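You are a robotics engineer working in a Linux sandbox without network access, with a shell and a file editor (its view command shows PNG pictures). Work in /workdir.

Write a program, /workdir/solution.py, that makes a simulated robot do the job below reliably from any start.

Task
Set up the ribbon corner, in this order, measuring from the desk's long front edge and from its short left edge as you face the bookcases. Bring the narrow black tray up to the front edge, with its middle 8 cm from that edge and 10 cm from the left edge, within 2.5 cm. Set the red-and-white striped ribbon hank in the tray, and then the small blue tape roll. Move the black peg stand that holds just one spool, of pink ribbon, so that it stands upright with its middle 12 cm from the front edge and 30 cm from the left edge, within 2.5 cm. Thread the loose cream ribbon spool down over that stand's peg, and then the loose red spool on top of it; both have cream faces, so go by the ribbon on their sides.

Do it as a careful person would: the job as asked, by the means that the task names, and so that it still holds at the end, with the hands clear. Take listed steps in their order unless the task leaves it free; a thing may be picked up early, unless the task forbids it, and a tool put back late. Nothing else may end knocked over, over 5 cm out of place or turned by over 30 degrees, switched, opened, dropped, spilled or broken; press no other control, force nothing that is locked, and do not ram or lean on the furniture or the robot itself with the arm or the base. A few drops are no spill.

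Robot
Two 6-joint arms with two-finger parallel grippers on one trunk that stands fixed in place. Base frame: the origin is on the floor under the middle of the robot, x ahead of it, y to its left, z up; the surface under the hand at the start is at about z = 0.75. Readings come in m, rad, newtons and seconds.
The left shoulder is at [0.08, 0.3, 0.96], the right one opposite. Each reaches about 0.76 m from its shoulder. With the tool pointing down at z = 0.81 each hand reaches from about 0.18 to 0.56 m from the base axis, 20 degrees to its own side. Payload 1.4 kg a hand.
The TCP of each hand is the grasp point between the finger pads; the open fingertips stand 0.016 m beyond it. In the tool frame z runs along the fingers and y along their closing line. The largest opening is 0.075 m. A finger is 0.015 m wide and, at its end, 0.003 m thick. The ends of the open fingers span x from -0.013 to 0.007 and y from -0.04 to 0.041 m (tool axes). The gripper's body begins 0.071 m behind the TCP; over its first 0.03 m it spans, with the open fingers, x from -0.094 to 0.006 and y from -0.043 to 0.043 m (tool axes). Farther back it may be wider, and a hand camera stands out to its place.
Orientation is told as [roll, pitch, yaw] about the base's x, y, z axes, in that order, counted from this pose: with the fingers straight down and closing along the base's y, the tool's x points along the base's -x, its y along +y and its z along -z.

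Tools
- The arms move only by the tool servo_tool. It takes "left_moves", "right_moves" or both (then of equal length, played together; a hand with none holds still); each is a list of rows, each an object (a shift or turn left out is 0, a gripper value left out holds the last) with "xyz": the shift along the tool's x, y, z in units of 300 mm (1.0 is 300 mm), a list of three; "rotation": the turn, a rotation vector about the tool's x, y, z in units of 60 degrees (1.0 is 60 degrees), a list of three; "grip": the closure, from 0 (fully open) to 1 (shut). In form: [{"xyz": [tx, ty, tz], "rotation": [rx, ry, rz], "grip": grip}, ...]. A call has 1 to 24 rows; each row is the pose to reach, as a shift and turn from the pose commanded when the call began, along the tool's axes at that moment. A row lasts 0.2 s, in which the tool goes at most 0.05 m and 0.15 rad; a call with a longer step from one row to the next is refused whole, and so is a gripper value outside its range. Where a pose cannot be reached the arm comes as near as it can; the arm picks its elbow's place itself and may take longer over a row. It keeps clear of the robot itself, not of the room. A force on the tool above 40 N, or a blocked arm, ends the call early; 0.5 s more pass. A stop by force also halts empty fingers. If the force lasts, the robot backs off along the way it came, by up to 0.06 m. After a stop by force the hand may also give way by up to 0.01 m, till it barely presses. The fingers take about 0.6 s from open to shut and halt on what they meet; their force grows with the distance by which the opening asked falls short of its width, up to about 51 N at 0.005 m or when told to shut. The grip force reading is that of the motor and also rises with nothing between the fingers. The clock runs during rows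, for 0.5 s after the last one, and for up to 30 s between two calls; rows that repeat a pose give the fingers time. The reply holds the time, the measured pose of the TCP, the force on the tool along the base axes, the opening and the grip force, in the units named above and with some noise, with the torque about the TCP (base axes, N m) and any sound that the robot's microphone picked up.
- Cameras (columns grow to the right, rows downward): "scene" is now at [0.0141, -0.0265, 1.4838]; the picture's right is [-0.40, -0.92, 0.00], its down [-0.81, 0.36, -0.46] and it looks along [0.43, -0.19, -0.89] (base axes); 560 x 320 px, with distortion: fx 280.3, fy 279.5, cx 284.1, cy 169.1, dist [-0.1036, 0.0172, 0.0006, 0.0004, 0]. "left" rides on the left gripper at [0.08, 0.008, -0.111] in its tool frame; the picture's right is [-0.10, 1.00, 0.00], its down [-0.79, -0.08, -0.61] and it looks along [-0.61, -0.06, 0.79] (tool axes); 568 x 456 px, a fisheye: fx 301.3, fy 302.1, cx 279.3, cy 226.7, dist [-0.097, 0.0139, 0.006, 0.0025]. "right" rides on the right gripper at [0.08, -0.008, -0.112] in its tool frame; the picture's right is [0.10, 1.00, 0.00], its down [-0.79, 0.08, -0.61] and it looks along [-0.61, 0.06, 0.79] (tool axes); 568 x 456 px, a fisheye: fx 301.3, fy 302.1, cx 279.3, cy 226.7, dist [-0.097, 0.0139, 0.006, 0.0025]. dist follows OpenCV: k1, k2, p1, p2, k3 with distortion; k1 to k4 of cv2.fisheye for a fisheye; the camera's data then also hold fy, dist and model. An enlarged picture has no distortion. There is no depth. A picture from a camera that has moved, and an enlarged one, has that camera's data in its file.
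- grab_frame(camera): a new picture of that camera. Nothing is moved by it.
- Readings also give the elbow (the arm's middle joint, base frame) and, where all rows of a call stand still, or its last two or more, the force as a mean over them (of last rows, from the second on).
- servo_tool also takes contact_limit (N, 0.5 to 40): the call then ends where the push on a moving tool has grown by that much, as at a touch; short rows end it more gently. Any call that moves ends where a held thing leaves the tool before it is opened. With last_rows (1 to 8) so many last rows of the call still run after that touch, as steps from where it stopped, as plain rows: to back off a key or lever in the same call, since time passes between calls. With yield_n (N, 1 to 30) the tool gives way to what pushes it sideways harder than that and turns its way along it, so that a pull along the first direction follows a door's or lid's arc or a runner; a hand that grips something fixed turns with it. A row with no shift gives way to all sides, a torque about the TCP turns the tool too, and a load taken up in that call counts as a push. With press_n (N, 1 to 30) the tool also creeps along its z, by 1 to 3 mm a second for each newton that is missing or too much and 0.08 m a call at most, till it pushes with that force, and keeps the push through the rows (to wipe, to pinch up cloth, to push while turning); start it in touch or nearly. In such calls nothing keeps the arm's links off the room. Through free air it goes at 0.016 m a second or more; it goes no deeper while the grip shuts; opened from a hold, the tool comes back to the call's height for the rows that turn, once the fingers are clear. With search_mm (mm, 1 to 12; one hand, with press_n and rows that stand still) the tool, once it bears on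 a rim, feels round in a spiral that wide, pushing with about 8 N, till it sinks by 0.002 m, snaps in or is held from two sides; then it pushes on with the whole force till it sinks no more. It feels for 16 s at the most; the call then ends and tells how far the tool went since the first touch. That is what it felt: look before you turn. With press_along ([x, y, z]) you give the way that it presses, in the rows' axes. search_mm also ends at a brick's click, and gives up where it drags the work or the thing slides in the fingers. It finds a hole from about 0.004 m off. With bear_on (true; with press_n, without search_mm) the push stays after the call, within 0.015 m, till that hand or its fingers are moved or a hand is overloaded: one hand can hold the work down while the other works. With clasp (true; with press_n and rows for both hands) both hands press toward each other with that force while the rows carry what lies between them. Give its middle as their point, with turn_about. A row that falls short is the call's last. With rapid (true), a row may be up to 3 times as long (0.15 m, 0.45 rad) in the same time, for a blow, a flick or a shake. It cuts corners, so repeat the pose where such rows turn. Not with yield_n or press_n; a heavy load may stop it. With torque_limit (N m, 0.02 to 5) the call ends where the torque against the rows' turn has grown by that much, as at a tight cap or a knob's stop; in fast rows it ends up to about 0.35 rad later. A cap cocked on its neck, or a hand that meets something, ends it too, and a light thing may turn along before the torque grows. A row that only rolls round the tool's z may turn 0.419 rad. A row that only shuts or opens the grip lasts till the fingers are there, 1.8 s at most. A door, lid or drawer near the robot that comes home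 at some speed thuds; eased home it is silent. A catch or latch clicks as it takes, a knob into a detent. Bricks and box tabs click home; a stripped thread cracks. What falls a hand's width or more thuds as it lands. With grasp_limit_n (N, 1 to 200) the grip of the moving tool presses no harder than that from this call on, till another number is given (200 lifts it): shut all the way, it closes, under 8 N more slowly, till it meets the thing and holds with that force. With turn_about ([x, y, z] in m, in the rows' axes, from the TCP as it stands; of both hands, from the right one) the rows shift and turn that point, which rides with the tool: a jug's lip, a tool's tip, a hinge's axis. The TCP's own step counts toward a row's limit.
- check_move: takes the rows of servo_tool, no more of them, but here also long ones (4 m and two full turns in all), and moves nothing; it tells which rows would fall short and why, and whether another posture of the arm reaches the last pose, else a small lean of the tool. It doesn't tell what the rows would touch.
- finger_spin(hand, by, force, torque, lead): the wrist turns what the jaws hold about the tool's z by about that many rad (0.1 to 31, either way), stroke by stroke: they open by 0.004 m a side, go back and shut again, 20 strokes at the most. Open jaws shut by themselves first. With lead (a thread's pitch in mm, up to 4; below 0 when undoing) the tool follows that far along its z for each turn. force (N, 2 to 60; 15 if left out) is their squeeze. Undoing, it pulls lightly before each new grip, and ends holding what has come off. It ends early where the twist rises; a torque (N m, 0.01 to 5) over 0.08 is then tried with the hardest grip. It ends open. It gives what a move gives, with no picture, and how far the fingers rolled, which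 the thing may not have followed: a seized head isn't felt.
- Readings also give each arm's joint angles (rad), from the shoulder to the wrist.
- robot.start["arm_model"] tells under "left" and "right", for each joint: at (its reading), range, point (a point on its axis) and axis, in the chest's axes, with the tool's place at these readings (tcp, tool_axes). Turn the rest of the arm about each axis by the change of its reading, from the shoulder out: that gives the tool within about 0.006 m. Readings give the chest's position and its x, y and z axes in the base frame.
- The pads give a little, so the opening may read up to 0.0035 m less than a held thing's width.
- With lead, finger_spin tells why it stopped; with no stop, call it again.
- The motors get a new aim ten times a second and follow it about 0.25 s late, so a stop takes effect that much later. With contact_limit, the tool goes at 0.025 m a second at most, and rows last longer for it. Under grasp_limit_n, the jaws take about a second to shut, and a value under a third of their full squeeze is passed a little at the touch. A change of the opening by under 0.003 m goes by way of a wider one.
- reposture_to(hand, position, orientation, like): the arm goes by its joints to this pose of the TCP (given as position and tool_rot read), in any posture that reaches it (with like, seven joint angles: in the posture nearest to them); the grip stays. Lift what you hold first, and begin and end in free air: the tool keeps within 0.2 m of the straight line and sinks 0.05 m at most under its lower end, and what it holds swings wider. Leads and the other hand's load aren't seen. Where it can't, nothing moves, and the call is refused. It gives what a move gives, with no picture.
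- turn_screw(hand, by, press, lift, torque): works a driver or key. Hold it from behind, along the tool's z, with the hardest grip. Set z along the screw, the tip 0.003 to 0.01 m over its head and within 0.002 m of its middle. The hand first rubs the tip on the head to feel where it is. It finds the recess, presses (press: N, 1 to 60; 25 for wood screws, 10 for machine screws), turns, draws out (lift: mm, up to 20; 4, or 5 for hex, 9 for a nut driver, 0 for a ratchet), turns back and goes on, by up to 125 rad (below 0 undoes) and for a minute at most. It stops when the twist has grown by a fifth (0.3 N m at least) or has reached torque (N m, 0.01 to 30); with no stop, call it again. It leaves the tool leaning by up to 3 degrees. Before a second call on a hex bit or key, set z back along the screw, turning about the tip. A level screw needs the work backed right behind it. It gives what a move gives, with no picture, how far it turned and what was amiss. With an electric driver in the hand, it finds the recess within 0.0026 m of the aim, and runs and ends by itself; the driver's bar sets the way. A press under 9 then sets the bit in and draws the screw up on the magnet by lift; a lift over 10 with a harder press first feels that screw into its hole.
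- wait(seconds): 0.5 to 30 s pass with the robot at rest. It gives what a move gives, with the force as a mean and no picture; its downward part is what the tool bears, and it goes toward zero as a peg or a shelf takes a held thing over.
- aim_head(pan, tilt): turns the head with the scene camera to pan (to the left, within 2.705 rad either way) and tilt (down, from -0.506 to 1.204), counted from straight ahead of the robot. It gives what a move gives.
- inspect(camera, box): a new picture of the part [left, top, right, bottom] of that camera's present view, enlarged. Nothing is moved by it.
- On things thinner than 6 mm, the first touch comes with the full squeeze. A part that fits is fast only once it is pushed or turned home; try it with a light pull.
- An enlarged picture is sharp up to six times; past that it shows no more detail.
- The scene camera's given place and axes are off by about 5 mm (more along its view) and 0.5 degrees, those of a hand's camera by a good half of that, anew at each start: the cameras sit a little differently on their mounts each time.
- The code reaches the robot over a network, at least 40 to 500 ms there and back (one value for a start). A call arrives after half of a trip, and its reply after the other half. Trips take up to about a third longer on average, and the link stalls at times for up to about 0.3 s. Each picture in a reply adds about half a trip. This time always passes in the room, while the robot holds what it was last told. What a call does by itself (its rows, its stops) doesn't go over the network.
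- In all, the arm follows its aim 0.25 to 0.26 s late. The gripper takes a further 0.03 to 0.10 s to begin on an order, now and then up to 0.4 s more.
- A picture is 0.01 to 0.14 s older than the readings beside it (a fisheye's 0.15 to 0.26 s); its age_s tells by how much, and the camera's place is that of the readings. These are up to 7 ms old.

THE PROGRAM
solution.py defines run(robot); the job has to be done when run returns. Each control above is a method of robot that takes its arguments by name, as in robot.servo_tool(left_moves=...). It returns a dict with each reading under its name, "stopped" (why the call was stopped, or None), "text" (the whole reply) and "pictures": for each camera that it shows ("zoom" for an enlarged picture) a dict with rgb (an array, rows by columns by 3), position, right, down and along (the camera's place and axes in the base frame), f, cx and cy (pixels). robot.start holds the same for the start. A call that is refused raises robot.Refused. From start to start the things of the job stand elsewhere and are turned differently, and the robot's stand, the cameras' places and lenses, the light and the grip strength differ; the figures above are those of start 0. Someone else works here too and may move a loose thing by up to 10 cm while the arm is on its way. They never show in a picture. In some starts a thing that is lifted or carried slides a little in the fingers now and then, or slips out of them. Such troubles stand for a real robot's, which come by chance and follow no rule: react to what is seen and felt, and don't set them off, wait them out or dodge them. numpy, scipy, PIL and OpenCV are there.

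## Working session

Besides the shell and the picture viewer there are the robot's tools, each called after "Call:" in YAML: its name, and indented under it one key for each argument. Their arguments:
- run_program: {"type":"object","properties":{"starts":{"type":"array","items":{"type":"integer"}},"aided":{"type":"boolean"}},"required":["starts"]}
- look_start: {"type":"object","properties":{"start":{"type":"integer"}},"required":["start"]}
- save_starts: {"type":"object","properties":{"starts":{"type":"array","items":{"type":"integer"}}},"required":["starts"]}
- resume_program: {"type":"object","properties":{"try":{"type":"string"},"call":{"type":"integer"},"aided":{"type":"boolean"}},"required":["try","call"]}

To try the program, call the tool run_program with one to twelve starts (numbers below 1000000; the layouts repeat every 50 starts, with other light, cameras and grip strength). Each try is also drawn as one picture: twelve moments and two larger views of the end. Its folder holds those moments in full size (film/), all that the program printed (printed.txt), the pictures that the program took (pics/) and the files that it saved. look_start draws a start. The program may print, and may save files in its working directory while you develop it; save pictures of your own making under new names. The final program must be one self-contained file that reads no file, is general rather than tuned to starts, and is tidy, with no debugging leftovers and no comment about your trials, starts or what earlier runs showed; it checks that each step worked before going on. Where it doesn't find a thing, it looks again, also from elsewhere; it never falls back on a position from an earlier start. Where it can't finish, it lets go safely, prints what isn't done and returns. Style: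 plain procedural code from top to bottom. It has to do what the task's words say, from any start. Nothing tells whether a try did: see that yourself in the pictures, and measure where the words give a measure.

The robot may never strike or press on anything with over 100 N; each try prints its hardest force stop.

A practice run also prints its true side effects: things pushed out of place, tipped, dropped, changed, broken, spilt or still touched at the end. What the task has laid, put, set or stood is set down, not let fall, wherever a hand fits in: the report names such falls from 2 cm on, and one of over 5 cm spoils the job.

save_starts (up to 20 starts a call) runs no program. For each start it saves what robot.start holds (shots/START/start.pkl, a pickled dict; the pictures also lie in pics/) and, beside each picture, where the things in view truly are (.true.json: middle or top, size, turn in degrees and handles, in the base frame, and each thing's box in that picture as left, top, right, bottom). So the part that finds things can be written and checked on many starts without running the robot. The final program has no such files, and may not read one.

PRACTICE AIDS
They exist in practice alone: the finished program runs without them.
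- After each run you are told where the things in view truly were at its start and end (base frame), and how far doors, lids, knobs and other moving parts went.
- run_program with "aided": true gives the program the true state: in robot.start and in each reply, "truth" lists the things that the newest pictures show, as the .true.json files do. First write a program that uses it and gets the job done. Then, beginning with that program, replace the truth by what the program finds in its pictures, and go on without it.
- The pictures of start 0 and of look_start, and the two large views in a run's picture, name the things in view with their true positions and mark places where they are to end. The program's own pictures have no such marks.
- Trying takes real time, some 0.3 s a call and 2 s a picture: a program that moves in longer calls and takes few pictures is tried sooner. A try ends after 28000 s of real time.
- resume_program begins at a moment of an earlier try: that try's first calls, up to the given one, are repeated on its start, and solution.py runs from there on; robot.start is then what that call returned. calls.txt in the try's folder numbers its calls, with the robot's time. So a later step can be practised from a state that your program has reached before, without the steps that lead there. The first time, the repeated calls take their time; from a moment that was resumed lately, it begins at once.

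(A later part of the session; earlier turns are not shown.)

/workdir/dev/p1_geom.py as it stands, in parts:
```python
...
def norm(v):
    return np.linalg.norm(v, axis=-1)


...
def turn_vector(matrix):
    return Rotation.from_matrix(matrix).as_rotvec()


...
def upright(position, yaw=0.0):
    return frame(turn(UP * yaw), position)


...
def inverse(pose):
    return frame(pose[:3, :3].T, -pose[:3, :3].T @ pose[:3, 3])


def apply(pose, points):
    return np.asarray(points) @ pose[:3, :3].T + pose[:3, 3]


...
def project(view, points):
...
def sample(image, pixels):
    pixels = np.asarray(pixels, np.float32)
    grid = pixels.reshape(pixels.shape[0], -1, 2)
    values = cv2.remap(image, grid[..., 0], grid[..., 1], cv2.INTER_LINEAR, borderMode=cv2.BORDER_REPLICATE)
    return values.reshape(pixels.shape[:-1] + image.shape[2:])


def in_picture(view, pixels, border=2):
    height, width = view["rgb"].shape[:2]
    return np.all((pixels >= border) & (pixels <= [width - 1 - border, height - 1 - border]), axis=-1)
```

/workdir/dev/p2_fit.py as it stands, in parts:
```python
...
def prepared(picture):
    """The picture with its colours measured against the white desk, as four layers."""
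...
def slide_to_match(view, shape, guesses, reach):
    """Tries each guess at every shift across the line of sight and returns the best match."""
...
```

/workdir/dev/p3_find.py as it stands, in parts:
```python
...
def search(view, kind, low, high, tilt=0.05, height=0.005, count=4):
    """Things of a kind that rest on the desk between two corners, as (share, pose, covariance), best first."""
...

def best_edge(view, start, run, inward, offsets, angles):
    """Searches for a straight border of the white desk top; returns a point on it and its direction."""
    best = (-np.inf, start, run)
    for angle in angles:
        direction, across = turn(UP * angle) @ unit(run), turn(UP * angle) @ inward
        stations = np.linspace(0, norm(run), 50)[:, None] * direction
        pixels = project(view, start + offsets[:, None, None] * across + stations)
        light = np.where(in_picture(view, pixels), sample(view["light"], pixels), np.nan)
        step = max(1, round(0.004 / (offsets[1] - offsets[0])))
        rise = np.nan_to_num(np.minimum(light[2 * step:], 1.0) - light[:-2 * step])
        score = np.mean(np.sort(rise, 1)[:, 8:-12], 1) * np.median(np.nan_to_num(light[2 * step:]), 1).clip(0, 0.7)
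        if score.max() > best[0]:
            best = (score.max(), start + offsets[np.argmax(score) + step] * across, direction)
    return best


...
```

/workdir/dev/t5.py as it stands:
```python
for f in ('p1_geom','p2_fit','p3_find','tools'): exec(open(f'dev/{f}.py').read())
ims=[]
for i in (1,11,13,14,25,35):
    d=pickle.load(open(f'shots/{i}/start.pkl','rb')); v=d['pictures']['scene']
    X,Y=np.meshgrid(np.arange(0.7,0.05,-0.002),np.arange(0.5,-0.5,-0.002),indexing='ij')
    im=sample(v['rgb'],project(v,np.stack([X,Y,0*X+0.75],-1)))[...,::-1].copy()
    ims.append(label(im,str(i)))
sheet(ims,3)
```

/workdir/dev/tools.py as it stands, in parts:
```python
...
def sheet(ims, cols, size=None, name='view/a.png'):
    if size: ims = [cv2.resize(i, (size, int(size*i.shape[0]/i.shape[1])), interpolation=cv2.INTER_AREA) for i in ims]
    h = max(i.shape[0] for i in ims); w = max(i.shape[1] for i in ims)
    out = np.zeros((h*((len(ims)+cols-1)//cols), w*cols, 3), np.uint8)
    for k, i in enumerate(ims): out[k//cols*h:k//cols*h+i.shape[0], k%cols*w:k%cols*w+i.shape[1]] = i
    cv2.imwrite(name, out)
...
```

```bash
cd /workdir; python3 -c "
import pickle
s=pickle.load(open('shots/0/start.pkl','rb'))
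print(s.keys())
import json
print(s['arm_model'])
print(s['text'])
"
```

```text
dict_keys(['stopped', 'text', 't', 'left_position', 'left_tool_rot', 'left_wrist_force', 'left_wrist_torque', 'left_opening', 'left_gripper_force', 'left_joint angles', 'left_elbow', 'right_position', 'right_tool_rot', 'right_wrist_force', 'right_wrist_torque', 'right_opening', 'right_gripper_force', 'right_joint angles', 'right_elbow', 'chest position', 'chest axes', 'head pan, tilt', 'pictures', 'arm_model'])
{'left': {'at': [-0.00122, 0.46635, 0.0, 1.62595, 1.04493, 1.56347, -0.00471], 'range': [[-2.58309, 3.01942], [-1.53589, 2.05949], [0.0, 0.0], [0.03491, 3.05433], [-1.53589, 1.53589], [0.03491, 3.10669], [-2.05949, 2.05949]], 'point': [[0.06, 0.3, -0.0409], [0.08, 0.3, 0.0], [0.08, 0.3, 0.0], [0.1987, 0.3001, 0.2358], [0.441, 0.3004, 0.1658], [0.4808, 0.3005, 0.0919], [0.4415, 0.3002, 0.0565]], 'axis': [[0.0, 0.0, -1.0], [-0.0012, 1.0, 0.0], [0.0, 0.0, 0.0], [-0.0012, 1.0, 0.0], [-0.0012, 1.0, 0.0], [1.0, 0.0012, 0.0043], [-0.0043, 0.0073, 1.0]], 'slides': [False, False, False, False, False, False, False], 'tcp': [0.3981, 0.2994, -0.0747], 'tool_axes': [[-1.0, 0.0035, -0.0044], [0.0036, 1.0, -0.0073], [0.0043, -0.0073, -1.0]]}, 'right': {'at': [0.00506, 0.46705, 0.0, 1.62961, 1.04528, 1.57743, -0.00454], 'range': [[-2.58309, 3.01942], [-1.53589, 2.05949], [0.0, 0.0], [0.03491, 3.05433], [-1.53589, 1.53589], [0.03491, 3.10669], [-2.05949, 2.05949]], 'point': [[0.06, -0.3, -0.0409], [0.08, -0.2999, 0.0], [0.08, -0.2999, 0.0], [0.1989, -0.2993, 0.2357], [0.4409, -0.2981, 0.1646], [0.4803, -0.2979, 0.0906], [0.4408, -0.2983, 0.0553]], 'axis': [[0.0, 0.0, 1.0], [-0.0051, 1.0, 0.0], [0.0, 0.0, 0.0], [-0.0051, 1.0, 0.0], [-0.0051, 1.0, 0.0], [-1.0, -0.0051, 0.0004], [-0.0003, -0.0067, -1.0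]], 'slides': [False, False, False, False, False, False, False], 'tcp': [0.3968, -0.2996, -0.0757], 'tool_axes': [[-1.0, -0.0095, 0.0004], [-0.0095, 0.9999, -0.0067], [-0.0003, -0.0067, -1.0]]}}
t: 0.0
left_position: [0.3981, 0.2994, 0.8852]
left_tool_rot: [-0.007, -0.004, -0.004]
left_wrist_force: [-0.6, 0.1, 0.6]
left_wrist_torque: [0.0, 0.0, -0.03]
left_opening: 0.0749
left_gripper_force: 0.0
left_joint angles: [-0.002, 0.466, 0.0, 1.627, 1.045, 1.564, -0.005]
left_elbow: [0.199, 0.3001, 1.1961]
right_position: [0.3968, -0.2995, 0.8843]
right_tool_rot: [-0.007, 0.0, 0.008]
right_wrist_force: [-0.8, -0.2, 0.3]
right_wrist_torque: [0.0, -0.01, 0.04]
right_opening: 0.0749
right_gripper_force: 0.1
right_joint angles: [0.005, 0.468, 0.0, 1.63, 1.045, 1.578, -0.005]
right_elbow: [0.199, -0.2989, 1.1959]
chest position: [0.0, -0.0, 0.96]
chest axes: [[1.0, 0.0, 0.0], [0.0, 1.0, 0.0], [0.0, 0.0, 1.0]]
head pan, tilt: [-0.415, 1.087]
```

```bash
cd /workdir; cat > dev/t7.py <<'E'
import json,numpy as np,glob
names=set()
for i in range(40):
    T=[]
    for c in ('scene','left','right'):
        T+=json.load(open(f'shots/{i}/pics/000_{c}.true.json'))['things']
    g=lambda n:list({tuple(x['centre']):x for x in T if x['name']==n and 'centre' in x}.values())
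    names|={x['name'] for x in T}
    dk=g('white packing desk')[0]; c=np.array([dk['centre'][0]-0.475,dk['centre'][1]+1.15])
    f=lambda x:'(%.2f,%5.2f)'%tuple(x['centre'][:2])
    sp=sorted([s for s in g('ribbon spool') if s['centre'][2]<0.765],key=lambda s:s['centre'][0])
    print('%2d'%i,'corner(%.2f,%.2f)'%tuple(c),'tray',f(g('ribbon tray')[0]),'hank',f(g('striped ribbon hank')[0]),'%4d'%g('striped ribbon hank')[0]['yaw'],'roll',f(g('washi tape roll')[0]),'stand',*[f(s) for s in g('tall ribbon stand')],'spools',*[f(s) for s in sp])
print(names)
E
python3 dev/t7.py; ls runs/007_start19 runs/007_start19/film
```

```text
 0 corner(0.28,0.20) tray (0.44, 0.10) hank (0.58, 0.17)  132 roll (0.48,-0.03) stand (0.56,-0.12) spools (0.40,-0.20) (0.51,-0.24)
 1 corner(0.23,0.25) tray (0.47, 0.08) hank (0.42, 0.22)  -41 roll (0.37, 0.03) stand (0.51,-0.08) spools (0.26,-0.19) (0.47,-0.20)
 2 corner(0.28,0.20) tray (0.66, 0.12) hank (0.51, 0.10)  -31 roll (0.40,-0.01) stand (0.56,-0.10) spools (0.38,-0.21) (0.51,-0.21)
 3 corner(0.23,0.25) tray (0.62, 0.09) hank (0.49, 0.20)   16 roll (0.48, 0.03) stand (0.46,-0.06) spools (0.28,-0.16) (0.43,-0.19)
 4 corner(0.28,0.25) tray (0.53, 0.05) hank (0.48, 0.23)  -78 roll (0.38, 0.01) stand (0.58,-0.08) spools (0.33,-0.17) (0.51,-0.18)
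 5 corner(0.28,0.25) tray (0.66, 0.11) hank (0.48, 0.15) -109 roll (0.49, 0.00) stand (0.54,-0.08) spools (0.38,-0.19) (0.49,-0.21)
 6 corner(0.28,0.20) tray (0.68, 0.08) hank (0.55, 0.16) -148 roll (0.50, 0.01) stand (0.52,-0.10) spools (0.39,-0.21) (0.50,-0.21)
 7 corner(0.28,0.20) tray (0.63,-0.07) hank (0.54, 0.11)  145 roll (0.47, 0.17) stand (0.53,-0.11) spools (0.32,-0.20) (0.52,-0.23)
 8 corner(0.23,0.25) tray (0.60, 0.11) hank (0.54, 0.23)  120 roll (0.43, 0.14) stand (0.51,-0.05) spools (0.30,-0.17) (0.43,-0.16)
 9 corner(0.28,0.30) tray (0.54, 0.23) hank (0.47, 0.25)   34 roll (0.43, 0.05) stand (0.56,-0.02) spools (0.43,-0.13) (0.54,-0.14)
10 corner(0.28,0.30) tray (0.66, 0.07) hank (0.51, 0.26)   17 roll (0.59, 0.17) stand (0.55,-0.00) spools (0.36,-0.10) (0.52,-0.14)
11 corner(0.33,0.30) tray (0.68, 0.09) hank (0.52, 0.24)  142 roll (0.42, 0.04) stand (0.61,-0.03) spools (0.39,-0.10) (0.58,-0.14)
12 corner(0.33,0.20) tray (0.71, 0.12) hank (0.63, 0.13)   59 roll (0.49,-0.05) stand (0.62,-0.13) spools (0.41,-0.21) (0.56,-0.25)
13 corner(0.28,0.20) tray (0.69,-0.02) hank (0.49, 0.15) -100 roll (0.47, 0.05) stand (0.54,-0.12) spools (0.34,-0.20) (0.47,-0.22)
14 corner(0.33,0.25) tray (0.57, 0.06) hank (0.62, 0.21)  122 roll (0.44,-0.02) stand (0.57,-0.08) spools (0.42,-0.18) (0.53,-0.21)
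15 corner(0.28,0.25) tray (0.68, 0.14) hank (0.54, 0.23) -129 roll (0.44, 0.02) stand (0.54,-0.06) spools (0.34,-0.15) (0.52,-0.17)
16 corner(0.23,0.25) tray (0.56, 0.05) hank (0.43, 0.20) -174 roll (0.42, 0.11) stand (0.53,-0.08) spools (0.34,-0.17) (0.47,-0.20)
17 corner(0.33,0.20) tray (0.60, 0.12) hank (0.53, 0.13) -172 roll (0.53, 0.05) stand (0.56,-0.13) spools (0.41,-0.24) (0.53,-0.24)
18 corner(0.28,0.25) tray (0.59, 0.16) hank (0.48, 0.20)  -32 roll (0.50, 0.03) stand (0.52,-0.06) spools (0.38,-0.15) (0.50,-0.18)
19 corner(0.23,0.25) tray (0.39, 0.05) hank (0.43, 0.17)   14 roll (0.32, 0.01) stand (0.49,-0.03) spools (0.32,-0.15) (0.43,-0.17)
20 corner(0.28,0.25) tray (0.67, 0.02) hank (0.49, 0.21)  144 roll (0.42,-0.02) stand (0.53,-0.06) spools (0.35,-0.18) (0.46,-0.22)
21 corner(0.33,0.20) tray (0.68,-0.06) hank (0.64, 0.17)  -43 roll (0.59,-0.00) stand (0.58,-0.13) spools (0.38,-0.21) (0.51,-0.24)
22 corner(0.28,0.20) tray (0.55, 0.09) hank (0.47, 0.16)  -18 roll (0.36,-0.05) stand (0.57,-0.10) spools (0.34,-0.21) (0.53,-0.25)
23 corner(0.28,0.25) tray (0.54, 0.11) hank (0.46, 0.21) -105 roll (0.43,-0.05) stand (0.55,-0.09) spools (0.35,-0.16) (0.49,-0.21)
24 corner(0.28,0.20) tray (0.59, 0.03) hank (0.51, 0.06)   49 roll (0.49,-0.05) stand (0.54,-0.14) spools (0.33,-0.22) (0.48,-0.26)
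25 corner(0.23,0.30) tray (0.49, 0.11) hank (0.46, 0.23)   29 roll (0.32, 0.08) stand (0.50,-0.01) spools (0.26,-0.10) (0.48,-0.12)
26 corner(0.28,0.30) tray (0.64, 0.14) hank (0.53, 0.12)  -43 roll (0.47,-0.01) stand (0.56,-0.04) spools (0.39,-0.11) (0.49,-0.14)
27 corner(0.28,0.25) tray (0.58, 0.18) hank (0.51, 0.20)  -25 roll (0.35, 0.04) stand (0.52,-0.05) spools (0.37,-0.17) (0.49,-0.20)
28 corner(0.23,0.25) tray (0.53, 0.08) hank (0.47, 0.23)   44 roll (0.28, 0.05) stand (0.46,-0.08) spools (0.28,-0.16) (0.42,-0.20)
29 corner(0.23,0.25) tray (0.51, 0.20) hank (0.43, 0.08)  -25 roll (0.50, 0.06) stand (0.51,-0.06) spools (0.27,-0.17) (0.44,-0.20)
30 corner(0.28,0.30) tray (0.60, 0.10) hank (0.57, 0.26)  -30 roll (0.37, 0.05) stand (0.52,-0.01) spools (0.32,-0.11) (0.44,-0.14)
31 corner(0.33,0.25) tray (0.55, 0.06) hank (0.62, 0.22)  -30 roll (0.53, 0.23) stand (0.56,-0.07) spools (0.38,-0.17) (0.53,-0.20)
32 corner(0.23,0.25) tray (0.61, 0.17) hank (0.42, 0.12)  151 roll (0.37, 0.04) stand (0.46,-0.07) spools (0.29,-0.16) (0.44,-0.19)
33 corner(0.28,0.25) tray (0.54, 0.17) hank (0.47, 0.22)  -61 roll (0.35, 0.02) stand (0.54,-0.07) spools (0.35,-0.16) (0.47,-0.18)
34 corner(0.33,0.25) tray (0.64, 0.08) hank (0.61, 0.24) -178 roll (0.54, 0.09) stand (0.56,-0.10) spools (0.44,-0.19) (0.54,-0.18)
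35 corner(0.33,0.30) tray (0.69, 0.15) hank (0.52, 0.19)  118 roll (0.41, 0.09) stand (0.56,-0.02) spools (0.38,-0.11) (0.53,-0.13)
36 corner(0.33,0.25) tray (0.66, 0.10) hank (0.59, 0.16)  -54 roll (0.56, 0.02) stand (0.61,-0.07) spools (0.38,-0.19) (0.57,-0.19)
37 corner(0.28,0.20) tray (0.63, 0.11) hank (0.49, 0.05)   17 roll (0.44,-0.10) stand (0.54,-0.11) spools (0.39,-0.23) (0.51,-0.21)
38 corner(0.33,0.25) tray (0.66, 0.07) hank (0.60, 0.19)  -76 roll (0.57, 0.05) stand (0.59,-0.09) spools (0.44,-0.17) (0.54,-0.20)
39 corner(0.23,0.25) tray (0.53, 0.15) hank (0.45, 0.16) -121 roll (0.43, 0.08) stand (0.49,-0.06) spools (0.34,-0.16) (0.47,-0.16)
{'crumpled filled mailer', 'order card', 'tall ribbon stand', 'striped ribbon hank', 'sheet of tissue paper', 'flat yellow parcel', 'ribbon spool', 'ribbon tray', 'flat pink parcel', 'washi tape roll', 'bubble wrap sheet', 'small filled mailer', 'white packing desk'}
runs/007_start19:
calls.txt
film
film.png
log.pkl
pics
printed.txt
solution.py

runs/007_start19/film:
00_0s.png
01_12s.png
02_17s.png
03_30s.png
04_43s.png
05_49s.png
06_64s.png
07_70s.png
08_83s.png
09_94s.png
10_102s.png
11_113s.png
```

View /workdir/runs/007_start19/film.png

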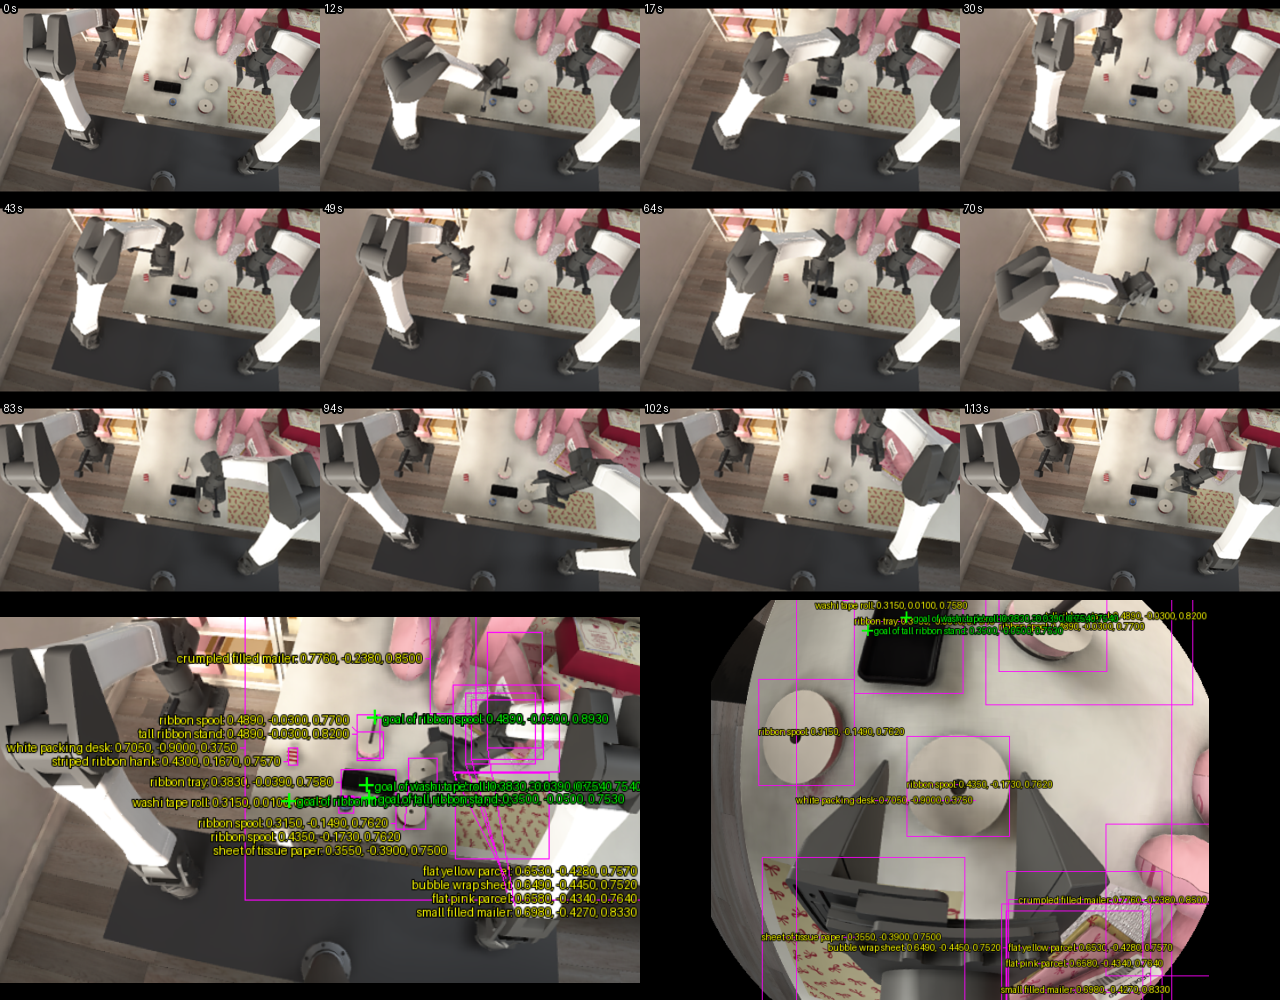

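```bash
cd /workdir; cat > dev/t8.py <<'E'
for f in ('p1_geom','p2_fit','p3_find','tools'): exec(open(f'dev/{f}.py').read())
T,log=pickle.load(open('runs/007_start19/log.pkl','rb'))
ims=[]
for name,side,r,full,z in log:
    if name!='tray': continue
    im=full['rgb'][...,::-1].astype(np.float32)
    im=(255*np.clip(im/70,0,1)**0.7).astype(np.uint8)
    ims.append(im)
sheet(ims,2)
E
python3 dev/t8.py
```

```text
(no output)
```

View /workdir/view/a.png

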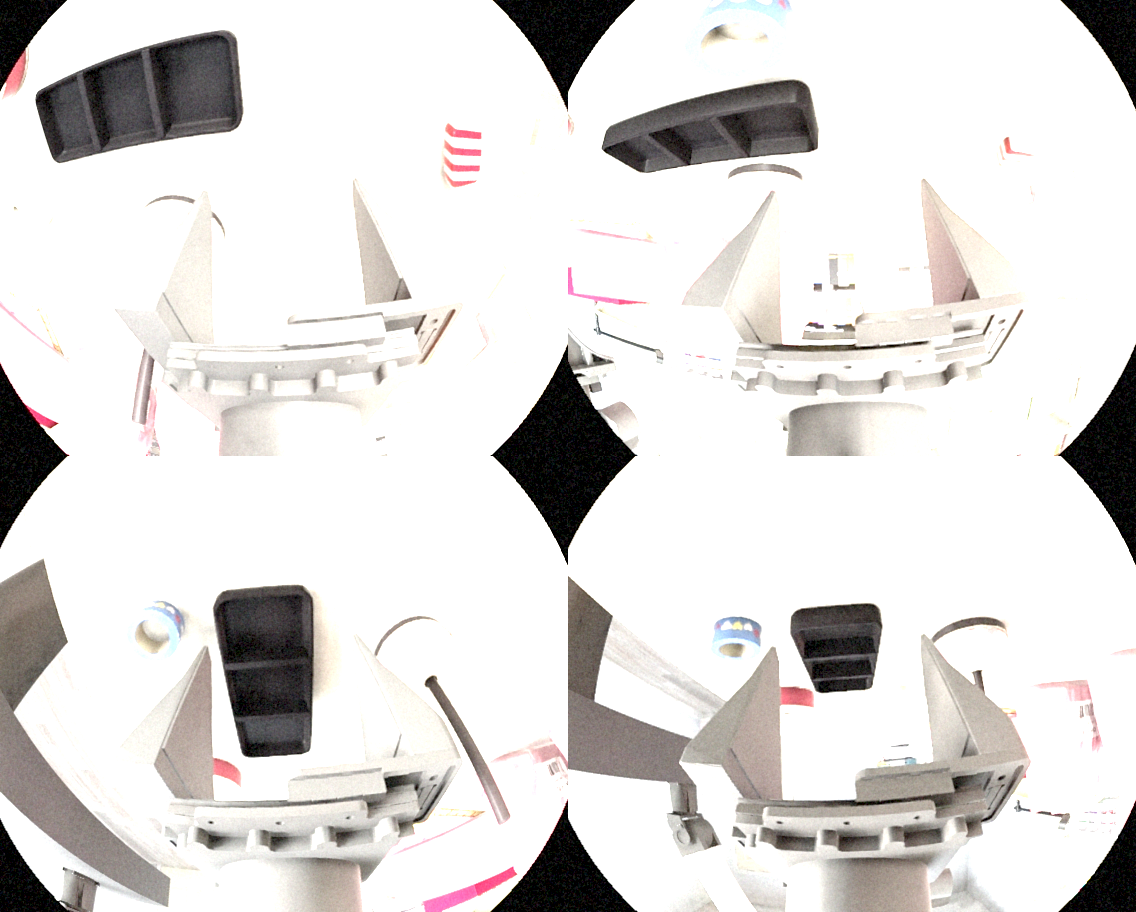

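```bash
cd /workdir; cat > dev/t8.py <<'E'
for f in ('p1_geom','p2_fit','p3_find','tools'): exec(open(f'dev/{f}.py').read())
T,log=pickle.load(open('runs/007_start19/log.pkl','rb'))
ims=[]
for k,(name,side,r,full,z) in enumerate(log):
    if name!='tray' or k not in (0,2): continue
    v=prepared(full)
    F=search(v,'tray',[0.25,-0.2],[0.55,0.15],tilt=0.08,height=0.02,count=1)
    sh,p,cv=F[0]
    p,sh,cv=fit(v,tray_edges,p,0.003,0.1,0.03)
    print(sh,p[:3,3],np.degrees(turn_vector(p[:3,:3])), apply(inverse(p),v['position']))
    for zz in (TRAY_SIZE[2]/2,):
        X,Y=np.meshgrid(np.arange(0.035,-0.035,-0.000125),np.arange(0.075,-0.075,-0.000125),indexing='ij')
        im=sample(cv2.GaussianBlur(full['rgb'].astype(np.float32),(0,0),0.8),project(v,apply(p,np.stack([X,Y,0*X+zz],-1))))[...,::-1]
        im=(255*np.clip(im/22,0,1)**0.9).astype(np.uint8).copy()
        for a in range(0,1200,40):
            for b in range(0,560,40): cv2.circle(im,(a,b),2 if a==600 or b==280 else 1,(0,0,255),-1)
        ims.append(im)
sheet(ims,1)
E
python3 dev/t8.py
```

```text
1.0 [ 0.3781 -0.033   0.7574] [-0.7748  2.6615 -2.434 ] [-0.0269  0.0863  0.1502]Traceback (most recent call last):
  File "/workdir/dev/t8.py", line 8, in <module>
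    sh,p,cv=F[0]
            ~^^^
IndexError: list index out of range
```

View /workdir/view/a.png

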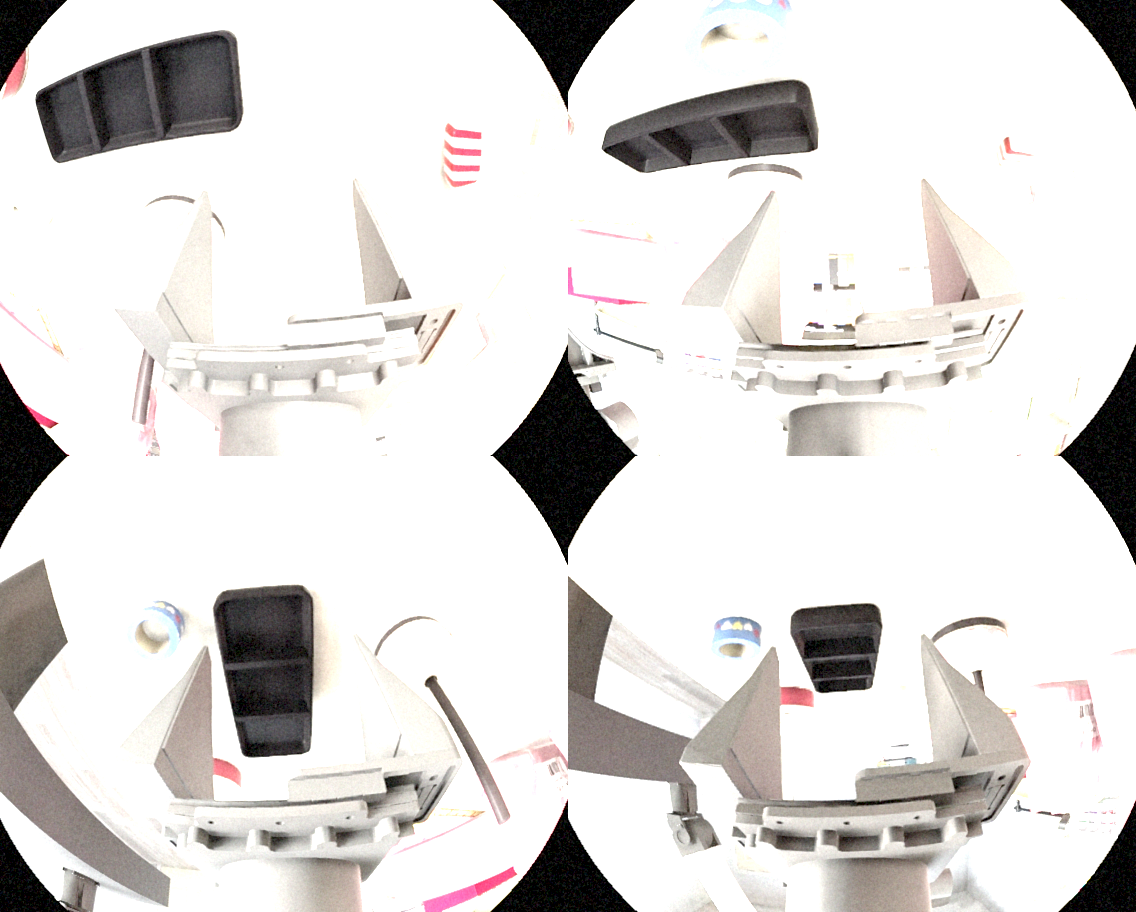

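```bash
cd /workdir; python3 - <<'E'
s=open('dev/t8.py').read()
s=s.replace("""    F=search(v,'tray',[0.25,-0.2],[0.55,0.15],tilt=0.08,height=0.02,count=1)
    sh,p,cv=F[0]
""","""    p=slide_to_match(v,tray_edges,[upright([0.383,-0.039,0.758],a) for a in (-0.1,0,0.1)],0.03)
    p,sh,cv=fit(v,tray_edges,p,0.006,0.1,0.03)
""")
open('dev/t8.py','w').write(s)
E
python3 dev/t8.py
```

```text
1.0 [ 0.3781 -0.033   0.7574] [-0.7755  2.653  -2.4321] [-0.0269  0.0863  0.1502]
0.981651376146789 [ 0.3812 -0.0348  0.7508] [ 0.1337  3.2669 -2.7148] [0.0047 0.1228 0.1591]
```

View /workdir/view/a.png

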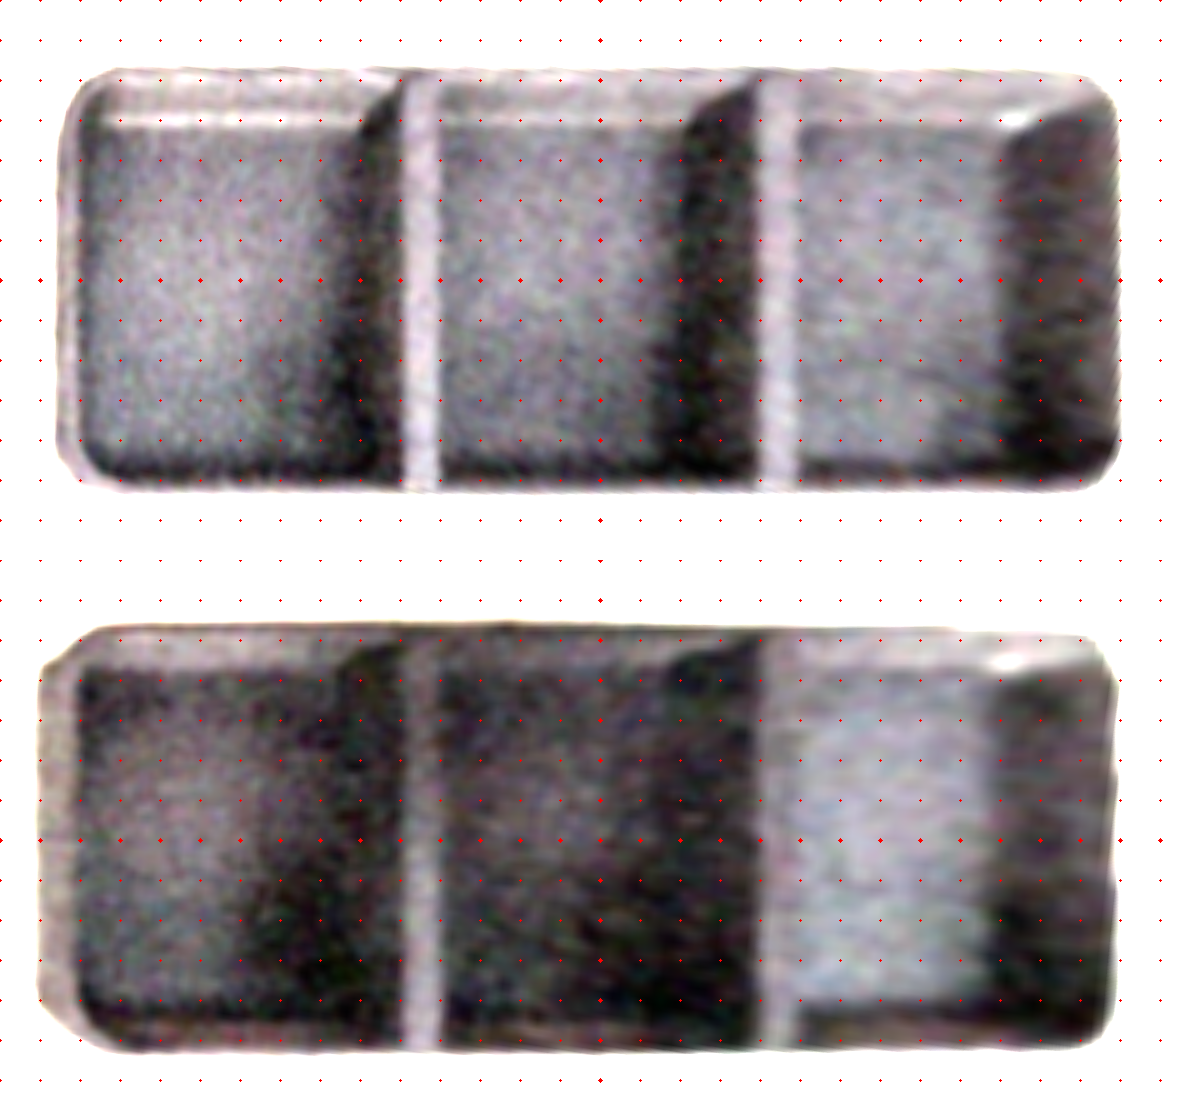

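```bash
cd /workdir; python3 dev/t5.py
```

```text
(no output)
```

View /workdir/view/a.png

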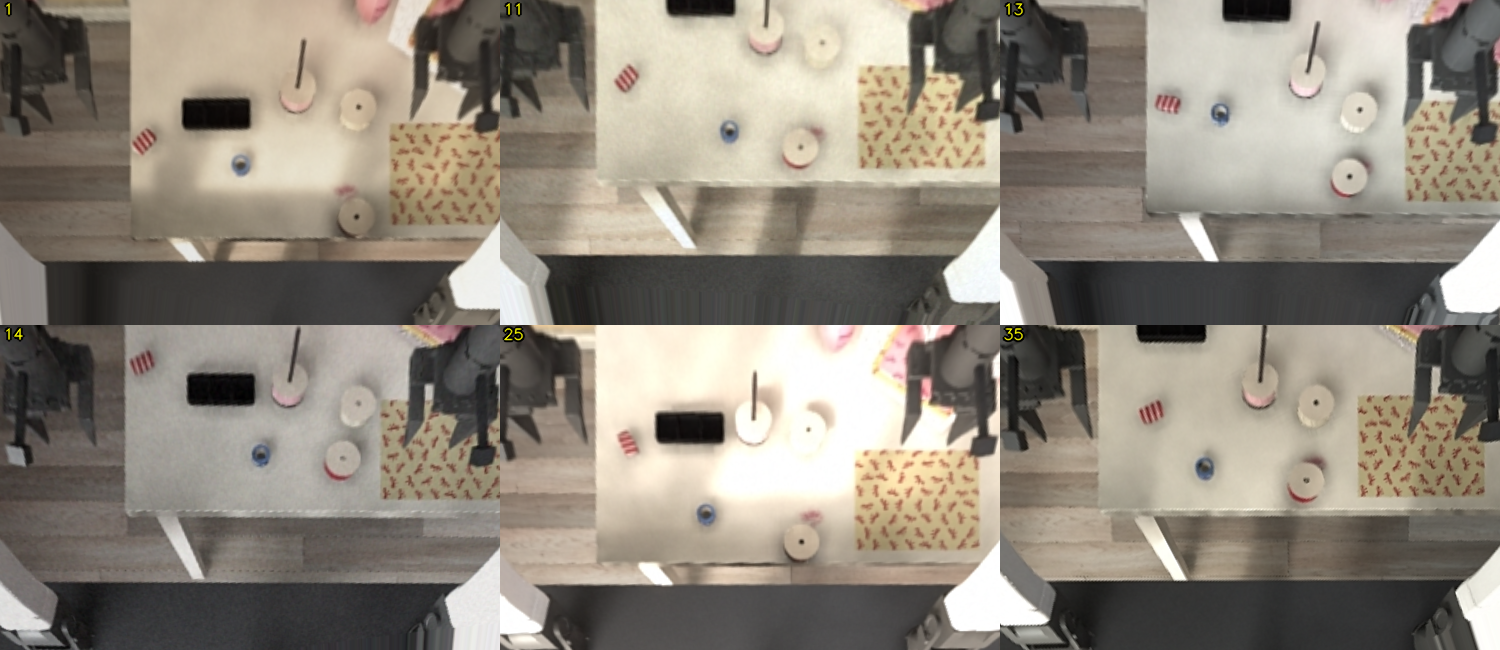

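```bash
cd /workdir; python3 - <<'E'
s=open('dev/p3_find.py').read()
i=s.index('def best_edge')
s=s[:i]+'''def top_view(view, image, origin, xs, ys):
    """The picture laid out on the desk's plane, over a grid in the origin's frame, and where it shows."""
    grid = np.stack([*np.meshgrid(xs, ys, indexing="ij"), np.zeros((len(xs), len(ys)))], -1)
    pixels = project(view, apply(origin, grid))
    return sample(image, pixels), in_picture(view, pixels) & (sample(view["hidden"], pixels) == 0)


def find_desk(view):
    """The desk's frame: origin at the front left corner, x away from the front edge, y to the left."""
    rise, origin = 0.0, None
    xs, ys = np.arange(0.38, 0.7, 0.005), np.arange(0.05, 0.5, 0.001)
    for angle in np.radians(np.arange(-10, 10.1, 0.25)):
        turned = upright(DESK_Z * UP, angle)
        light, shown = top_view(view, view["light"], turned, xs, ys)
        rises = np.sort((light[:, :-6] - light[:, 6:]) * shown[:, :-6] * shown[:, 6:], 0)[12:-12].mean(0)
        if rises.max() > rise:
            rise, origin = rises.max(), turned @ upright([0, ys[np.argmax(rises) + 3], 0])
    if rise < 0.02:
        return None
    # Floor boards run like the front edge, so it is the innermost long sharp line that counts.
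    xs, ys = np.arange(0.12, 0.5, 0.001), np.arange(-0.42, -0.01, 0.005)
    colours = cv2.GaussianBlur(np.log(view["rgb"] + np.float32(8)), (0, 0), 0.6)
    best = np.zeros(len(xs) - 12)
    for angle in np.radians(np.arange(-1, 1.1, 0.25)):
        strip, shown = top_view(view, colours, origin @ upright([0, 0, 0], angle), xs, ys)
        strip = cv2.blur(strip, (5, 1))
        bend = norm(3 * (strip[8:-4] - strip[4:-8]) - (strip[12:] - strip[:-12])) * shown[6:-6]
        best = np.maximum(best, np.percentile(bend, 35, axis=1))
    sharp = np.nonzero(best > max(3 * np.median(best[-100:]), 0.2 * best.max()))[0]
    if len(sharp) == 0:
        return None
    first = max(sharp[-1] - 8, 0)
    return origin @ upright([xs[first + np.argmax(best[first:sharp[-1] + 1]) + 6], 0, 0])
'''
open('dev/p3_find.py','w').write(s)
E
cat > dev/t9.py <<'E'
for f in ('p1_geom','p2_fit','p3_find','tools'): exec(open(f'dev/{f}.py').read())
out=[]
for i in range(40):
    d=pickle.load(open(f'shots/{i}/start.pkl','rb')); T=json.load(open(f'shots/{i}/pics/000_scene.true.json'))['things']
    t0=time.time(); v=prepared(d['pictures']['scene']); D=find_desk(v)
    g=lambda n:[x for x in T if x['name']==n and 'centre' in x]
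    dk=g('white packing desk')[0]; c=np.array([dk['centre'][0]-0.475,dk['centre'][1]+1.15])
    if D is None: print(i,'no desk'); continue
    s=f"{i:2d} desk {np.round((D[:2,3]-c)*1e3)} {np.degrees(turn_vector(D[:3,:3])[2]):.1f}"
    F=search(v,'roll',c+[0,-0.6],c+[0.52,0.0],tilt=0.01,height=0.002)
    e=(apply(inverse(D),F[0][1][:3,3])[:2]-(g('washi tape roll')[0]['centre'][:2]-c))*1e3
    out.append(s+f' rel {np.round(e)}')
for i in range(0,len(out),3): print('   |   '.join(out[i:i+3]))
print(time.time()-t0)
E
python3 dev/t9.py
```

```text
Traceback (most recent call last):
  File "/workdir/dev/t9.py", line 11, in <module>
    e=(apply(inverse(D),F[0][1][:3,3])[:2]-(g('washi tape roll')[0]['centre'][:2]-c))*1e3
                        ~^^^
IndexError: list index out of range
```

```bash
cd /workdir; sed -i "s/    e=(apply(inverse(D),F\[0\]/    if not F: out.append(s+' no roll'); continue\n    e=(apply(inverse(D),F[0]/" dev/t9.py; python3 dev/t9.py
```

```text
 0 desk [14. -5.] -0.5 rel [2. 1.]   |    1 desk [-6. -9.] -0.2 rel [6. 1.]   |    2 desk [6. 5.] 0.0 rel [ 2. -2.]
 3 desk [-3.  3.] -0.2 rel [3. 2.]   |    4 desk [ 0. -0.] -0.2 rel [ 1. -3.]   |    5 desk [ 8. -5.] 0.2 rel [1. 2.]
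 6 desk [ 6. -5.] 0.2 rel [ 3. -1.]   |    7 desk [7. 0.] 0.2 rel [4. 1.]   |    8 desk [-1.  3.] 0.0 rel [-0.  2.]
 9 desk [  0. -15.] 0.0 rel [4. 1.]   |   10 desk [7. 2.] 0.0 rel [5. 1.]   |   11 desk [-138.    8.] 0.2 rel [151.  -3.]
12 desk [3. 9.] 0.2 rel [ 2. -2.]   |   13 desk [-7.  8.] 0.0 rel [5. 1.]   |   14 desk [-11.   1.] 0.0 rel [11.  2.]
15 desk [ 5. 12.] 0.0 rel [3. 1.]   |   16 desk [-5. -8.] 0.2 rel [0. 3.]   |   17 desk [ 4. -7.] -0.5 rel [3. 2.]
18 desk [-3. -1.] -0.2 rel [0. 3.]   |   19 desk [ 6. -0.] -0.2 rel [ 3. -2.]   |   20 desk [-11.   5.] 0.2 rel [ 3. -3.]
21 desk [10.  9.] 0.0 rel [3. 1.]   |   22 desk [6. 2.] 0.2 rel [ 2. -1.]   |   23 desk [-3. -1.] 0.0 rel [ 3. -1.]
24 desk [2. 9.] 0.2 rel [ 2. -1.]   |   25 desk [-4.  8.] 0.2 no roll   |   26 desk [-5.  0.] 0.0 rel [2. 1.]
27 desk [5. 3.] -0.2 rel [ 1. -0.]   |   28 desk [4. 4.] 0.2 rel [ 2. -1.]   |   29 desk [ 8. -7.] -0.8 rel [2. 3.]
30 desk [-15. -14.] 7.3 rel [-4. -1.]   |   31 desk [5. 9.] 0.5 rel [1. 2.]   |   32 desk [-3. -5.] 0.0 rel [-1.  3.]
33 desk [10.  2.] 0.5 rel [0. 2.]   |   34 desk [9. 9.] 0.5 rel [ 5. -0.]   |   35 desk [-18.  -2.] 6.3 rel [-1. -3.]
36 desk [-5.  2.] 0.2 rel [ 2. -1.]   |   37 desk [5. 2.] -0.5 rel [3. 0.]   |   38 desk [-3.  0.] 0.8 rel [-1.  4.]
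39 desk [-8.  5.] 0.5 rel [1. 2.]
0.2607595920562744
```

```bash
cd /workdir; cat > dev/t10.py <<'E'
for f in ('p1_geom','p2_fit','p3_find','tools'): exec(open(f'dev/{f}.py').read())
out=[]
for i in range(40):
    d=pickle.load(open(f'shots/{i}/start.pkl','rb')); T=json.load(open(f'shots/{i}/pics/000_scene.true.json'))['things']
    view=prepared(d['pictures']['scene'])
    g=lambda n:[x for x in T if x['name']==n and 'centre' in x]
    dk=g('white packing desk')[0]; c=np.array([dk['centre'][0]-0.475,dk['centre'][1]+1.15])
    origin=upright([0,c[1],0.75])
    xs, ys = np.arange(0.12, 0.5, 0.001), np.arange(-0.42, -0.01, 0.005)
    colours = cv2.GaussianBlur(np.log(view["rgb"] + np.float32(8)), (0, 0), 0.6)
    best = np.zeros(len(xs) - 12)
    for angle in np.radians(np.arange(-1, 1.1, 0.25)):
        strip, shown = top_view(view, colours, origin @ upright([0, 0, 0], angle), xs, ys)
        strip = cv2.blur(strip, (9, 1))
        bend = norm(3 * (strip[8:-4] - strip[4:-8]) - (strip[12:] - strip[:-12])) * shown[6:-6]
        best = np.maximum(best, np.percentile(bend, 35, axis=1))
    x=xs[6:-6]
    out.append('%2d edge %.3f inside %.3f med %.3f'%(i,best[abs(x-c[0])<0.02].max(),best[x>c[0]+0.028].max(),np.median(best[-100:])))
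for i in range(0,len(out),4): print('   |   '.join(out[i:i+4]))
E
python3 dev/t10.py
```

```text
 0 edge 0.644 inside 0.029 med 0.007   |    1 edge 0.418 inside 0.021 med 0.008   |    2 edge 0.766 inside 0.013 med 0.009   |    3 edge 1.665 inside 0.011 med 0.005
 4 edge 0.829 inside 0.012 med 0.006   |    5 edge 0.937 inside 0.007 med 0.003   |    6 edge 0.725 inside 0.009 med 0.005   |    7 edge 0.818 inside 0.025 med 0.013
 8 edge 1.224 inside 0.012 med 0.008   |    9 edge 1.386 inside 0.006 med 0.005   |   10 edge 0.762 inside 0.010 med 0.006   |   11 edge 0.132 inside 0.013 med 0.008
12 edge 0.891 inside 0.013 med 0.007   |   13 edge 0.531 inside 0.019 med 0.004   |   14 edge 0.642 inside 0.013 med 0.008   |   15 edge 0.778 inside 0.009 med 0.005
16 edge 0.722 inside 0.010 med 0.006   |   17 edge 0.611 inside 0.008 med 0.005   |   18 edge 0.688 inside 0.018 med 0.006   |   19 edge 0.941 inside 0.020 med 0.011
20 edge 1.071 inside 0.018 med 0.010   |   21 edge 0.734 inside 0.009 med 0.006   |   22 edge 0.879 inside 0.017 med 0.007   |   23 edge 0.944 inside 0.011 med 0.006
24 edge 0.842 inside 0.022 med 0.009   |   25 edge 0.453 inside 0.093 med 0.007   |   26 edge 0.977 inside 0.004 med 0.003   |   27 edge 1.383 inside 0.006 med 0.003
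28 edge 0.989 inside 0.013 med 0.006   |   29 edge 0.866 inside 0.064 med 0.010   |   30 edge 0.665 inside 0.032 med 0.004   |   31 edge 0.454 inside 0.004 med 0.003
32 edge 1.287 inside 0.013 med 0.008   |   33 edge 0.726 inside 0.005 med 0.003   |   34 edge 0.897 inside 0.008 med 0.006   |   35 edge 0.437 inside 0.007 med 0.004
36 edge 0.625 inside 0.008 med 0.005   |   37 edge 1.397 inside 0.008 med 0.005   |   38 edge 0.574 inside 0.009 med 0.004   |   39 edge 0.720 inside 0.022 med 0.013
```

```bash
cd /workdir; python3 - <<'E'
s=open('dev/p3_find.py').read()
i=s.index('def top_view')
s=s[:i]+'''def top_view(view, image, origin, xs, ys):
    """The picture laid out on the desk's plane, over a grid in the origin's frame, and where it shows."""
    grid = np.stack([*np.meshgrid(xs, ys, indexing="ij"), np.zeros((len(xs), len(ys)))], -1)
    pixels = project(view, apply(origin, grid))
    return sample(image, pixels), in_picture(view, pixels) & (sample(view["hidden"], pixels) == 0)


def sharp_lines(strip, shown):
    """How sharply the colour changes from row to row of a top view; soft shadows count little."""
    strip = cv2.blur(strip, (9, 1))
    bend = norm(3 * (strip[8:-4] - strip[4:-8]) - (strip[12:] - strip[:-12])) * shown[12:] * shown[:-12]
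    return np.pad(bend, ((6, 6), (0, 0)))


def find_desk(view):
    """The desk's frame: origin at the front left corner, x away from the front edge, y to the left."""
    colours = cv2.GaussianBlur(np.log(view["rgb"] + np.float32(8)), (0, 0), 0.6)
    best, origin = 0.0, None
    xs, ys = np.arange(0.36, 0.7, 0.005), np.arange(0.05, 0.5, 0.001)
    for angle in np.radians(np.arange(-10, 10.1, 0.25)):
        strip, shown = top_view(view, colours, upright(DESK_Z * UP, angle), xs, ys)
        scores = np.percentile(sharp_lines(strip.swapaxes(0, 1), shown.T), 35, axis=1)
        if scores.max() > max(best, 0.08):
            best, origin = scores.max(), upright(DESK_Z * UP, angle) @ upright([0, ys[np.argmax(scores)], 0])
    if origin is None:
        return None
    xs = np.arange(0.08, 0.56, 0.001)
    strip, shown = top_view(view, colours, origin, xs, np.arange(-0.009, 0.0095, 0.001))
    left_edge = np.minimum(sharp_lines(strip.swapaxes(0, 1), shown.T).max(0), 0.5 * best)
    lines = np.zeros(len(xs))
    for angle in np.radians(np.arange(-1, 1.1, 0.25)):
        strip, shown = top_view(view, colours, origin @ upright([0, 0, 0], angle), xs, np.arange(-0.42, -0.01, 0.005))
        lines = np.maximum(lines, np.percentile(sharp_lines(strip, shown), 35, axis=1))
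    # Floor boards run like the front edge too, but only at that edge does the left one end.
    ending = np.convolve(left_edge, np.repeat([1.0, 0.0, -1.0], [40, 11, 40]), "same")
    ending[:46] = ending[-46:] = 0
    front = np.argmax(np.maximum(ending, 0) ** 2 * lines)
    return origin @ upright([xs[front], 0, 0]) if lines[front] > 0.05 else None
'''
open('dev/p3_find.py','w').write(s)
E
python3 dev/t9.py
```

```text
 0 desk [ 3. -4.] -0.8 rel [14.  1.]   |    1 desk [ -7. -11.] 0.2 rel [5. 2.]   |    2 desk [0. 5.] 0.0 rel [ 8. -2.]
 3 desk [-5.  2.] 0.0 rel [4. 2.]   |    4 desk [-30.  -0.] -0.2 rel [31. -3.]   |    5 desk [ 5. -4.] 0.2 rel [4. 1.]
 6 desk [ 2. -5.] 0.2 rel [ 7. -1.]   |    7 desk [6. 2.] 0.0 rel [5. 0.]   |    8 desk [-2.  3.] 0.2 rel [0. 2.]
 9 desk [ -1. -15.] 0.0 rel [5. 1.]   |   10 desk [5. 2.] 0.0 rel [7. 1.]   |   11 desk [15.  9.] 0.2 rel [-2. -3.]
12 desk [-11.  10.] 0.2 rel [16. -3.]   |   13 desk [-7.  8.] 0.0 rel [5. 1.]   |   14 desk [-13.   1.] 0.0 rel [13.  2.]
15 desk [ 2. 11.] 0.2 rel [5. 1.]   |   16 desk [ -6. -10.] 0.8 rel [0. 3.]   |   17 desk [-9. -5.] -0.8 rel [17.  1.]
18 desk [-7. -1.] -0.2 rel [4. 3.]   |   19 desk [ 3. -1.] 0.0 rel [ 5. -1.]   |   20 desk [-13.   4.] 0.5 rel [ 4. -3.]
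21 desk [0. 9.] 0.0 rel [13.  1.]   |   22 desk [5. 2.] 0.2 rel [ 3. -1.]   |   23 desk [-39.   0.] 0.0 rel [39. -2.]
24 desk [0. 9.] 0.2 rel [ 4. -1.]   |   25 desk [-5.  7.] 0.5 no roll   |   26 desk [-8.  2.] -0.2 rel [ 6. -0.]
27 desk [3. 4.] -0.2 rel [ 3. -1.]   |   28 desk [3. 3.] 0.5 rel [ 2. -1.]   |   29 desk [ 8. -6.] -0.8 rel [2. 2.]
30 desk [ 6. -2.] 0.0 rel [6. 0.]   |   31 desk [-51.   8.] 0.8 rel [57.  2.]   |   32 desk [-6. -4.] 0.0 rel [2. 2.]
33 desk [8. 1.] 0.8 rel [1. 2.]   |   34 desk [-2.  8.] 0.8 rel [16. -0.]   |   35 desk [-12.   5.] 0.0 rel [16. -1.]
36 desk [-8.  3.] 0.5 rel [ 4. -2.]   |   37 desk [4. 0.] 0.0 rel [1. 1.]   |   38 desk [-4.  2.] 0.5 rel [1. 3.]
39 desk [-9.  5.] 0.5 rel [2. 2.]
0.4104769229888916
```

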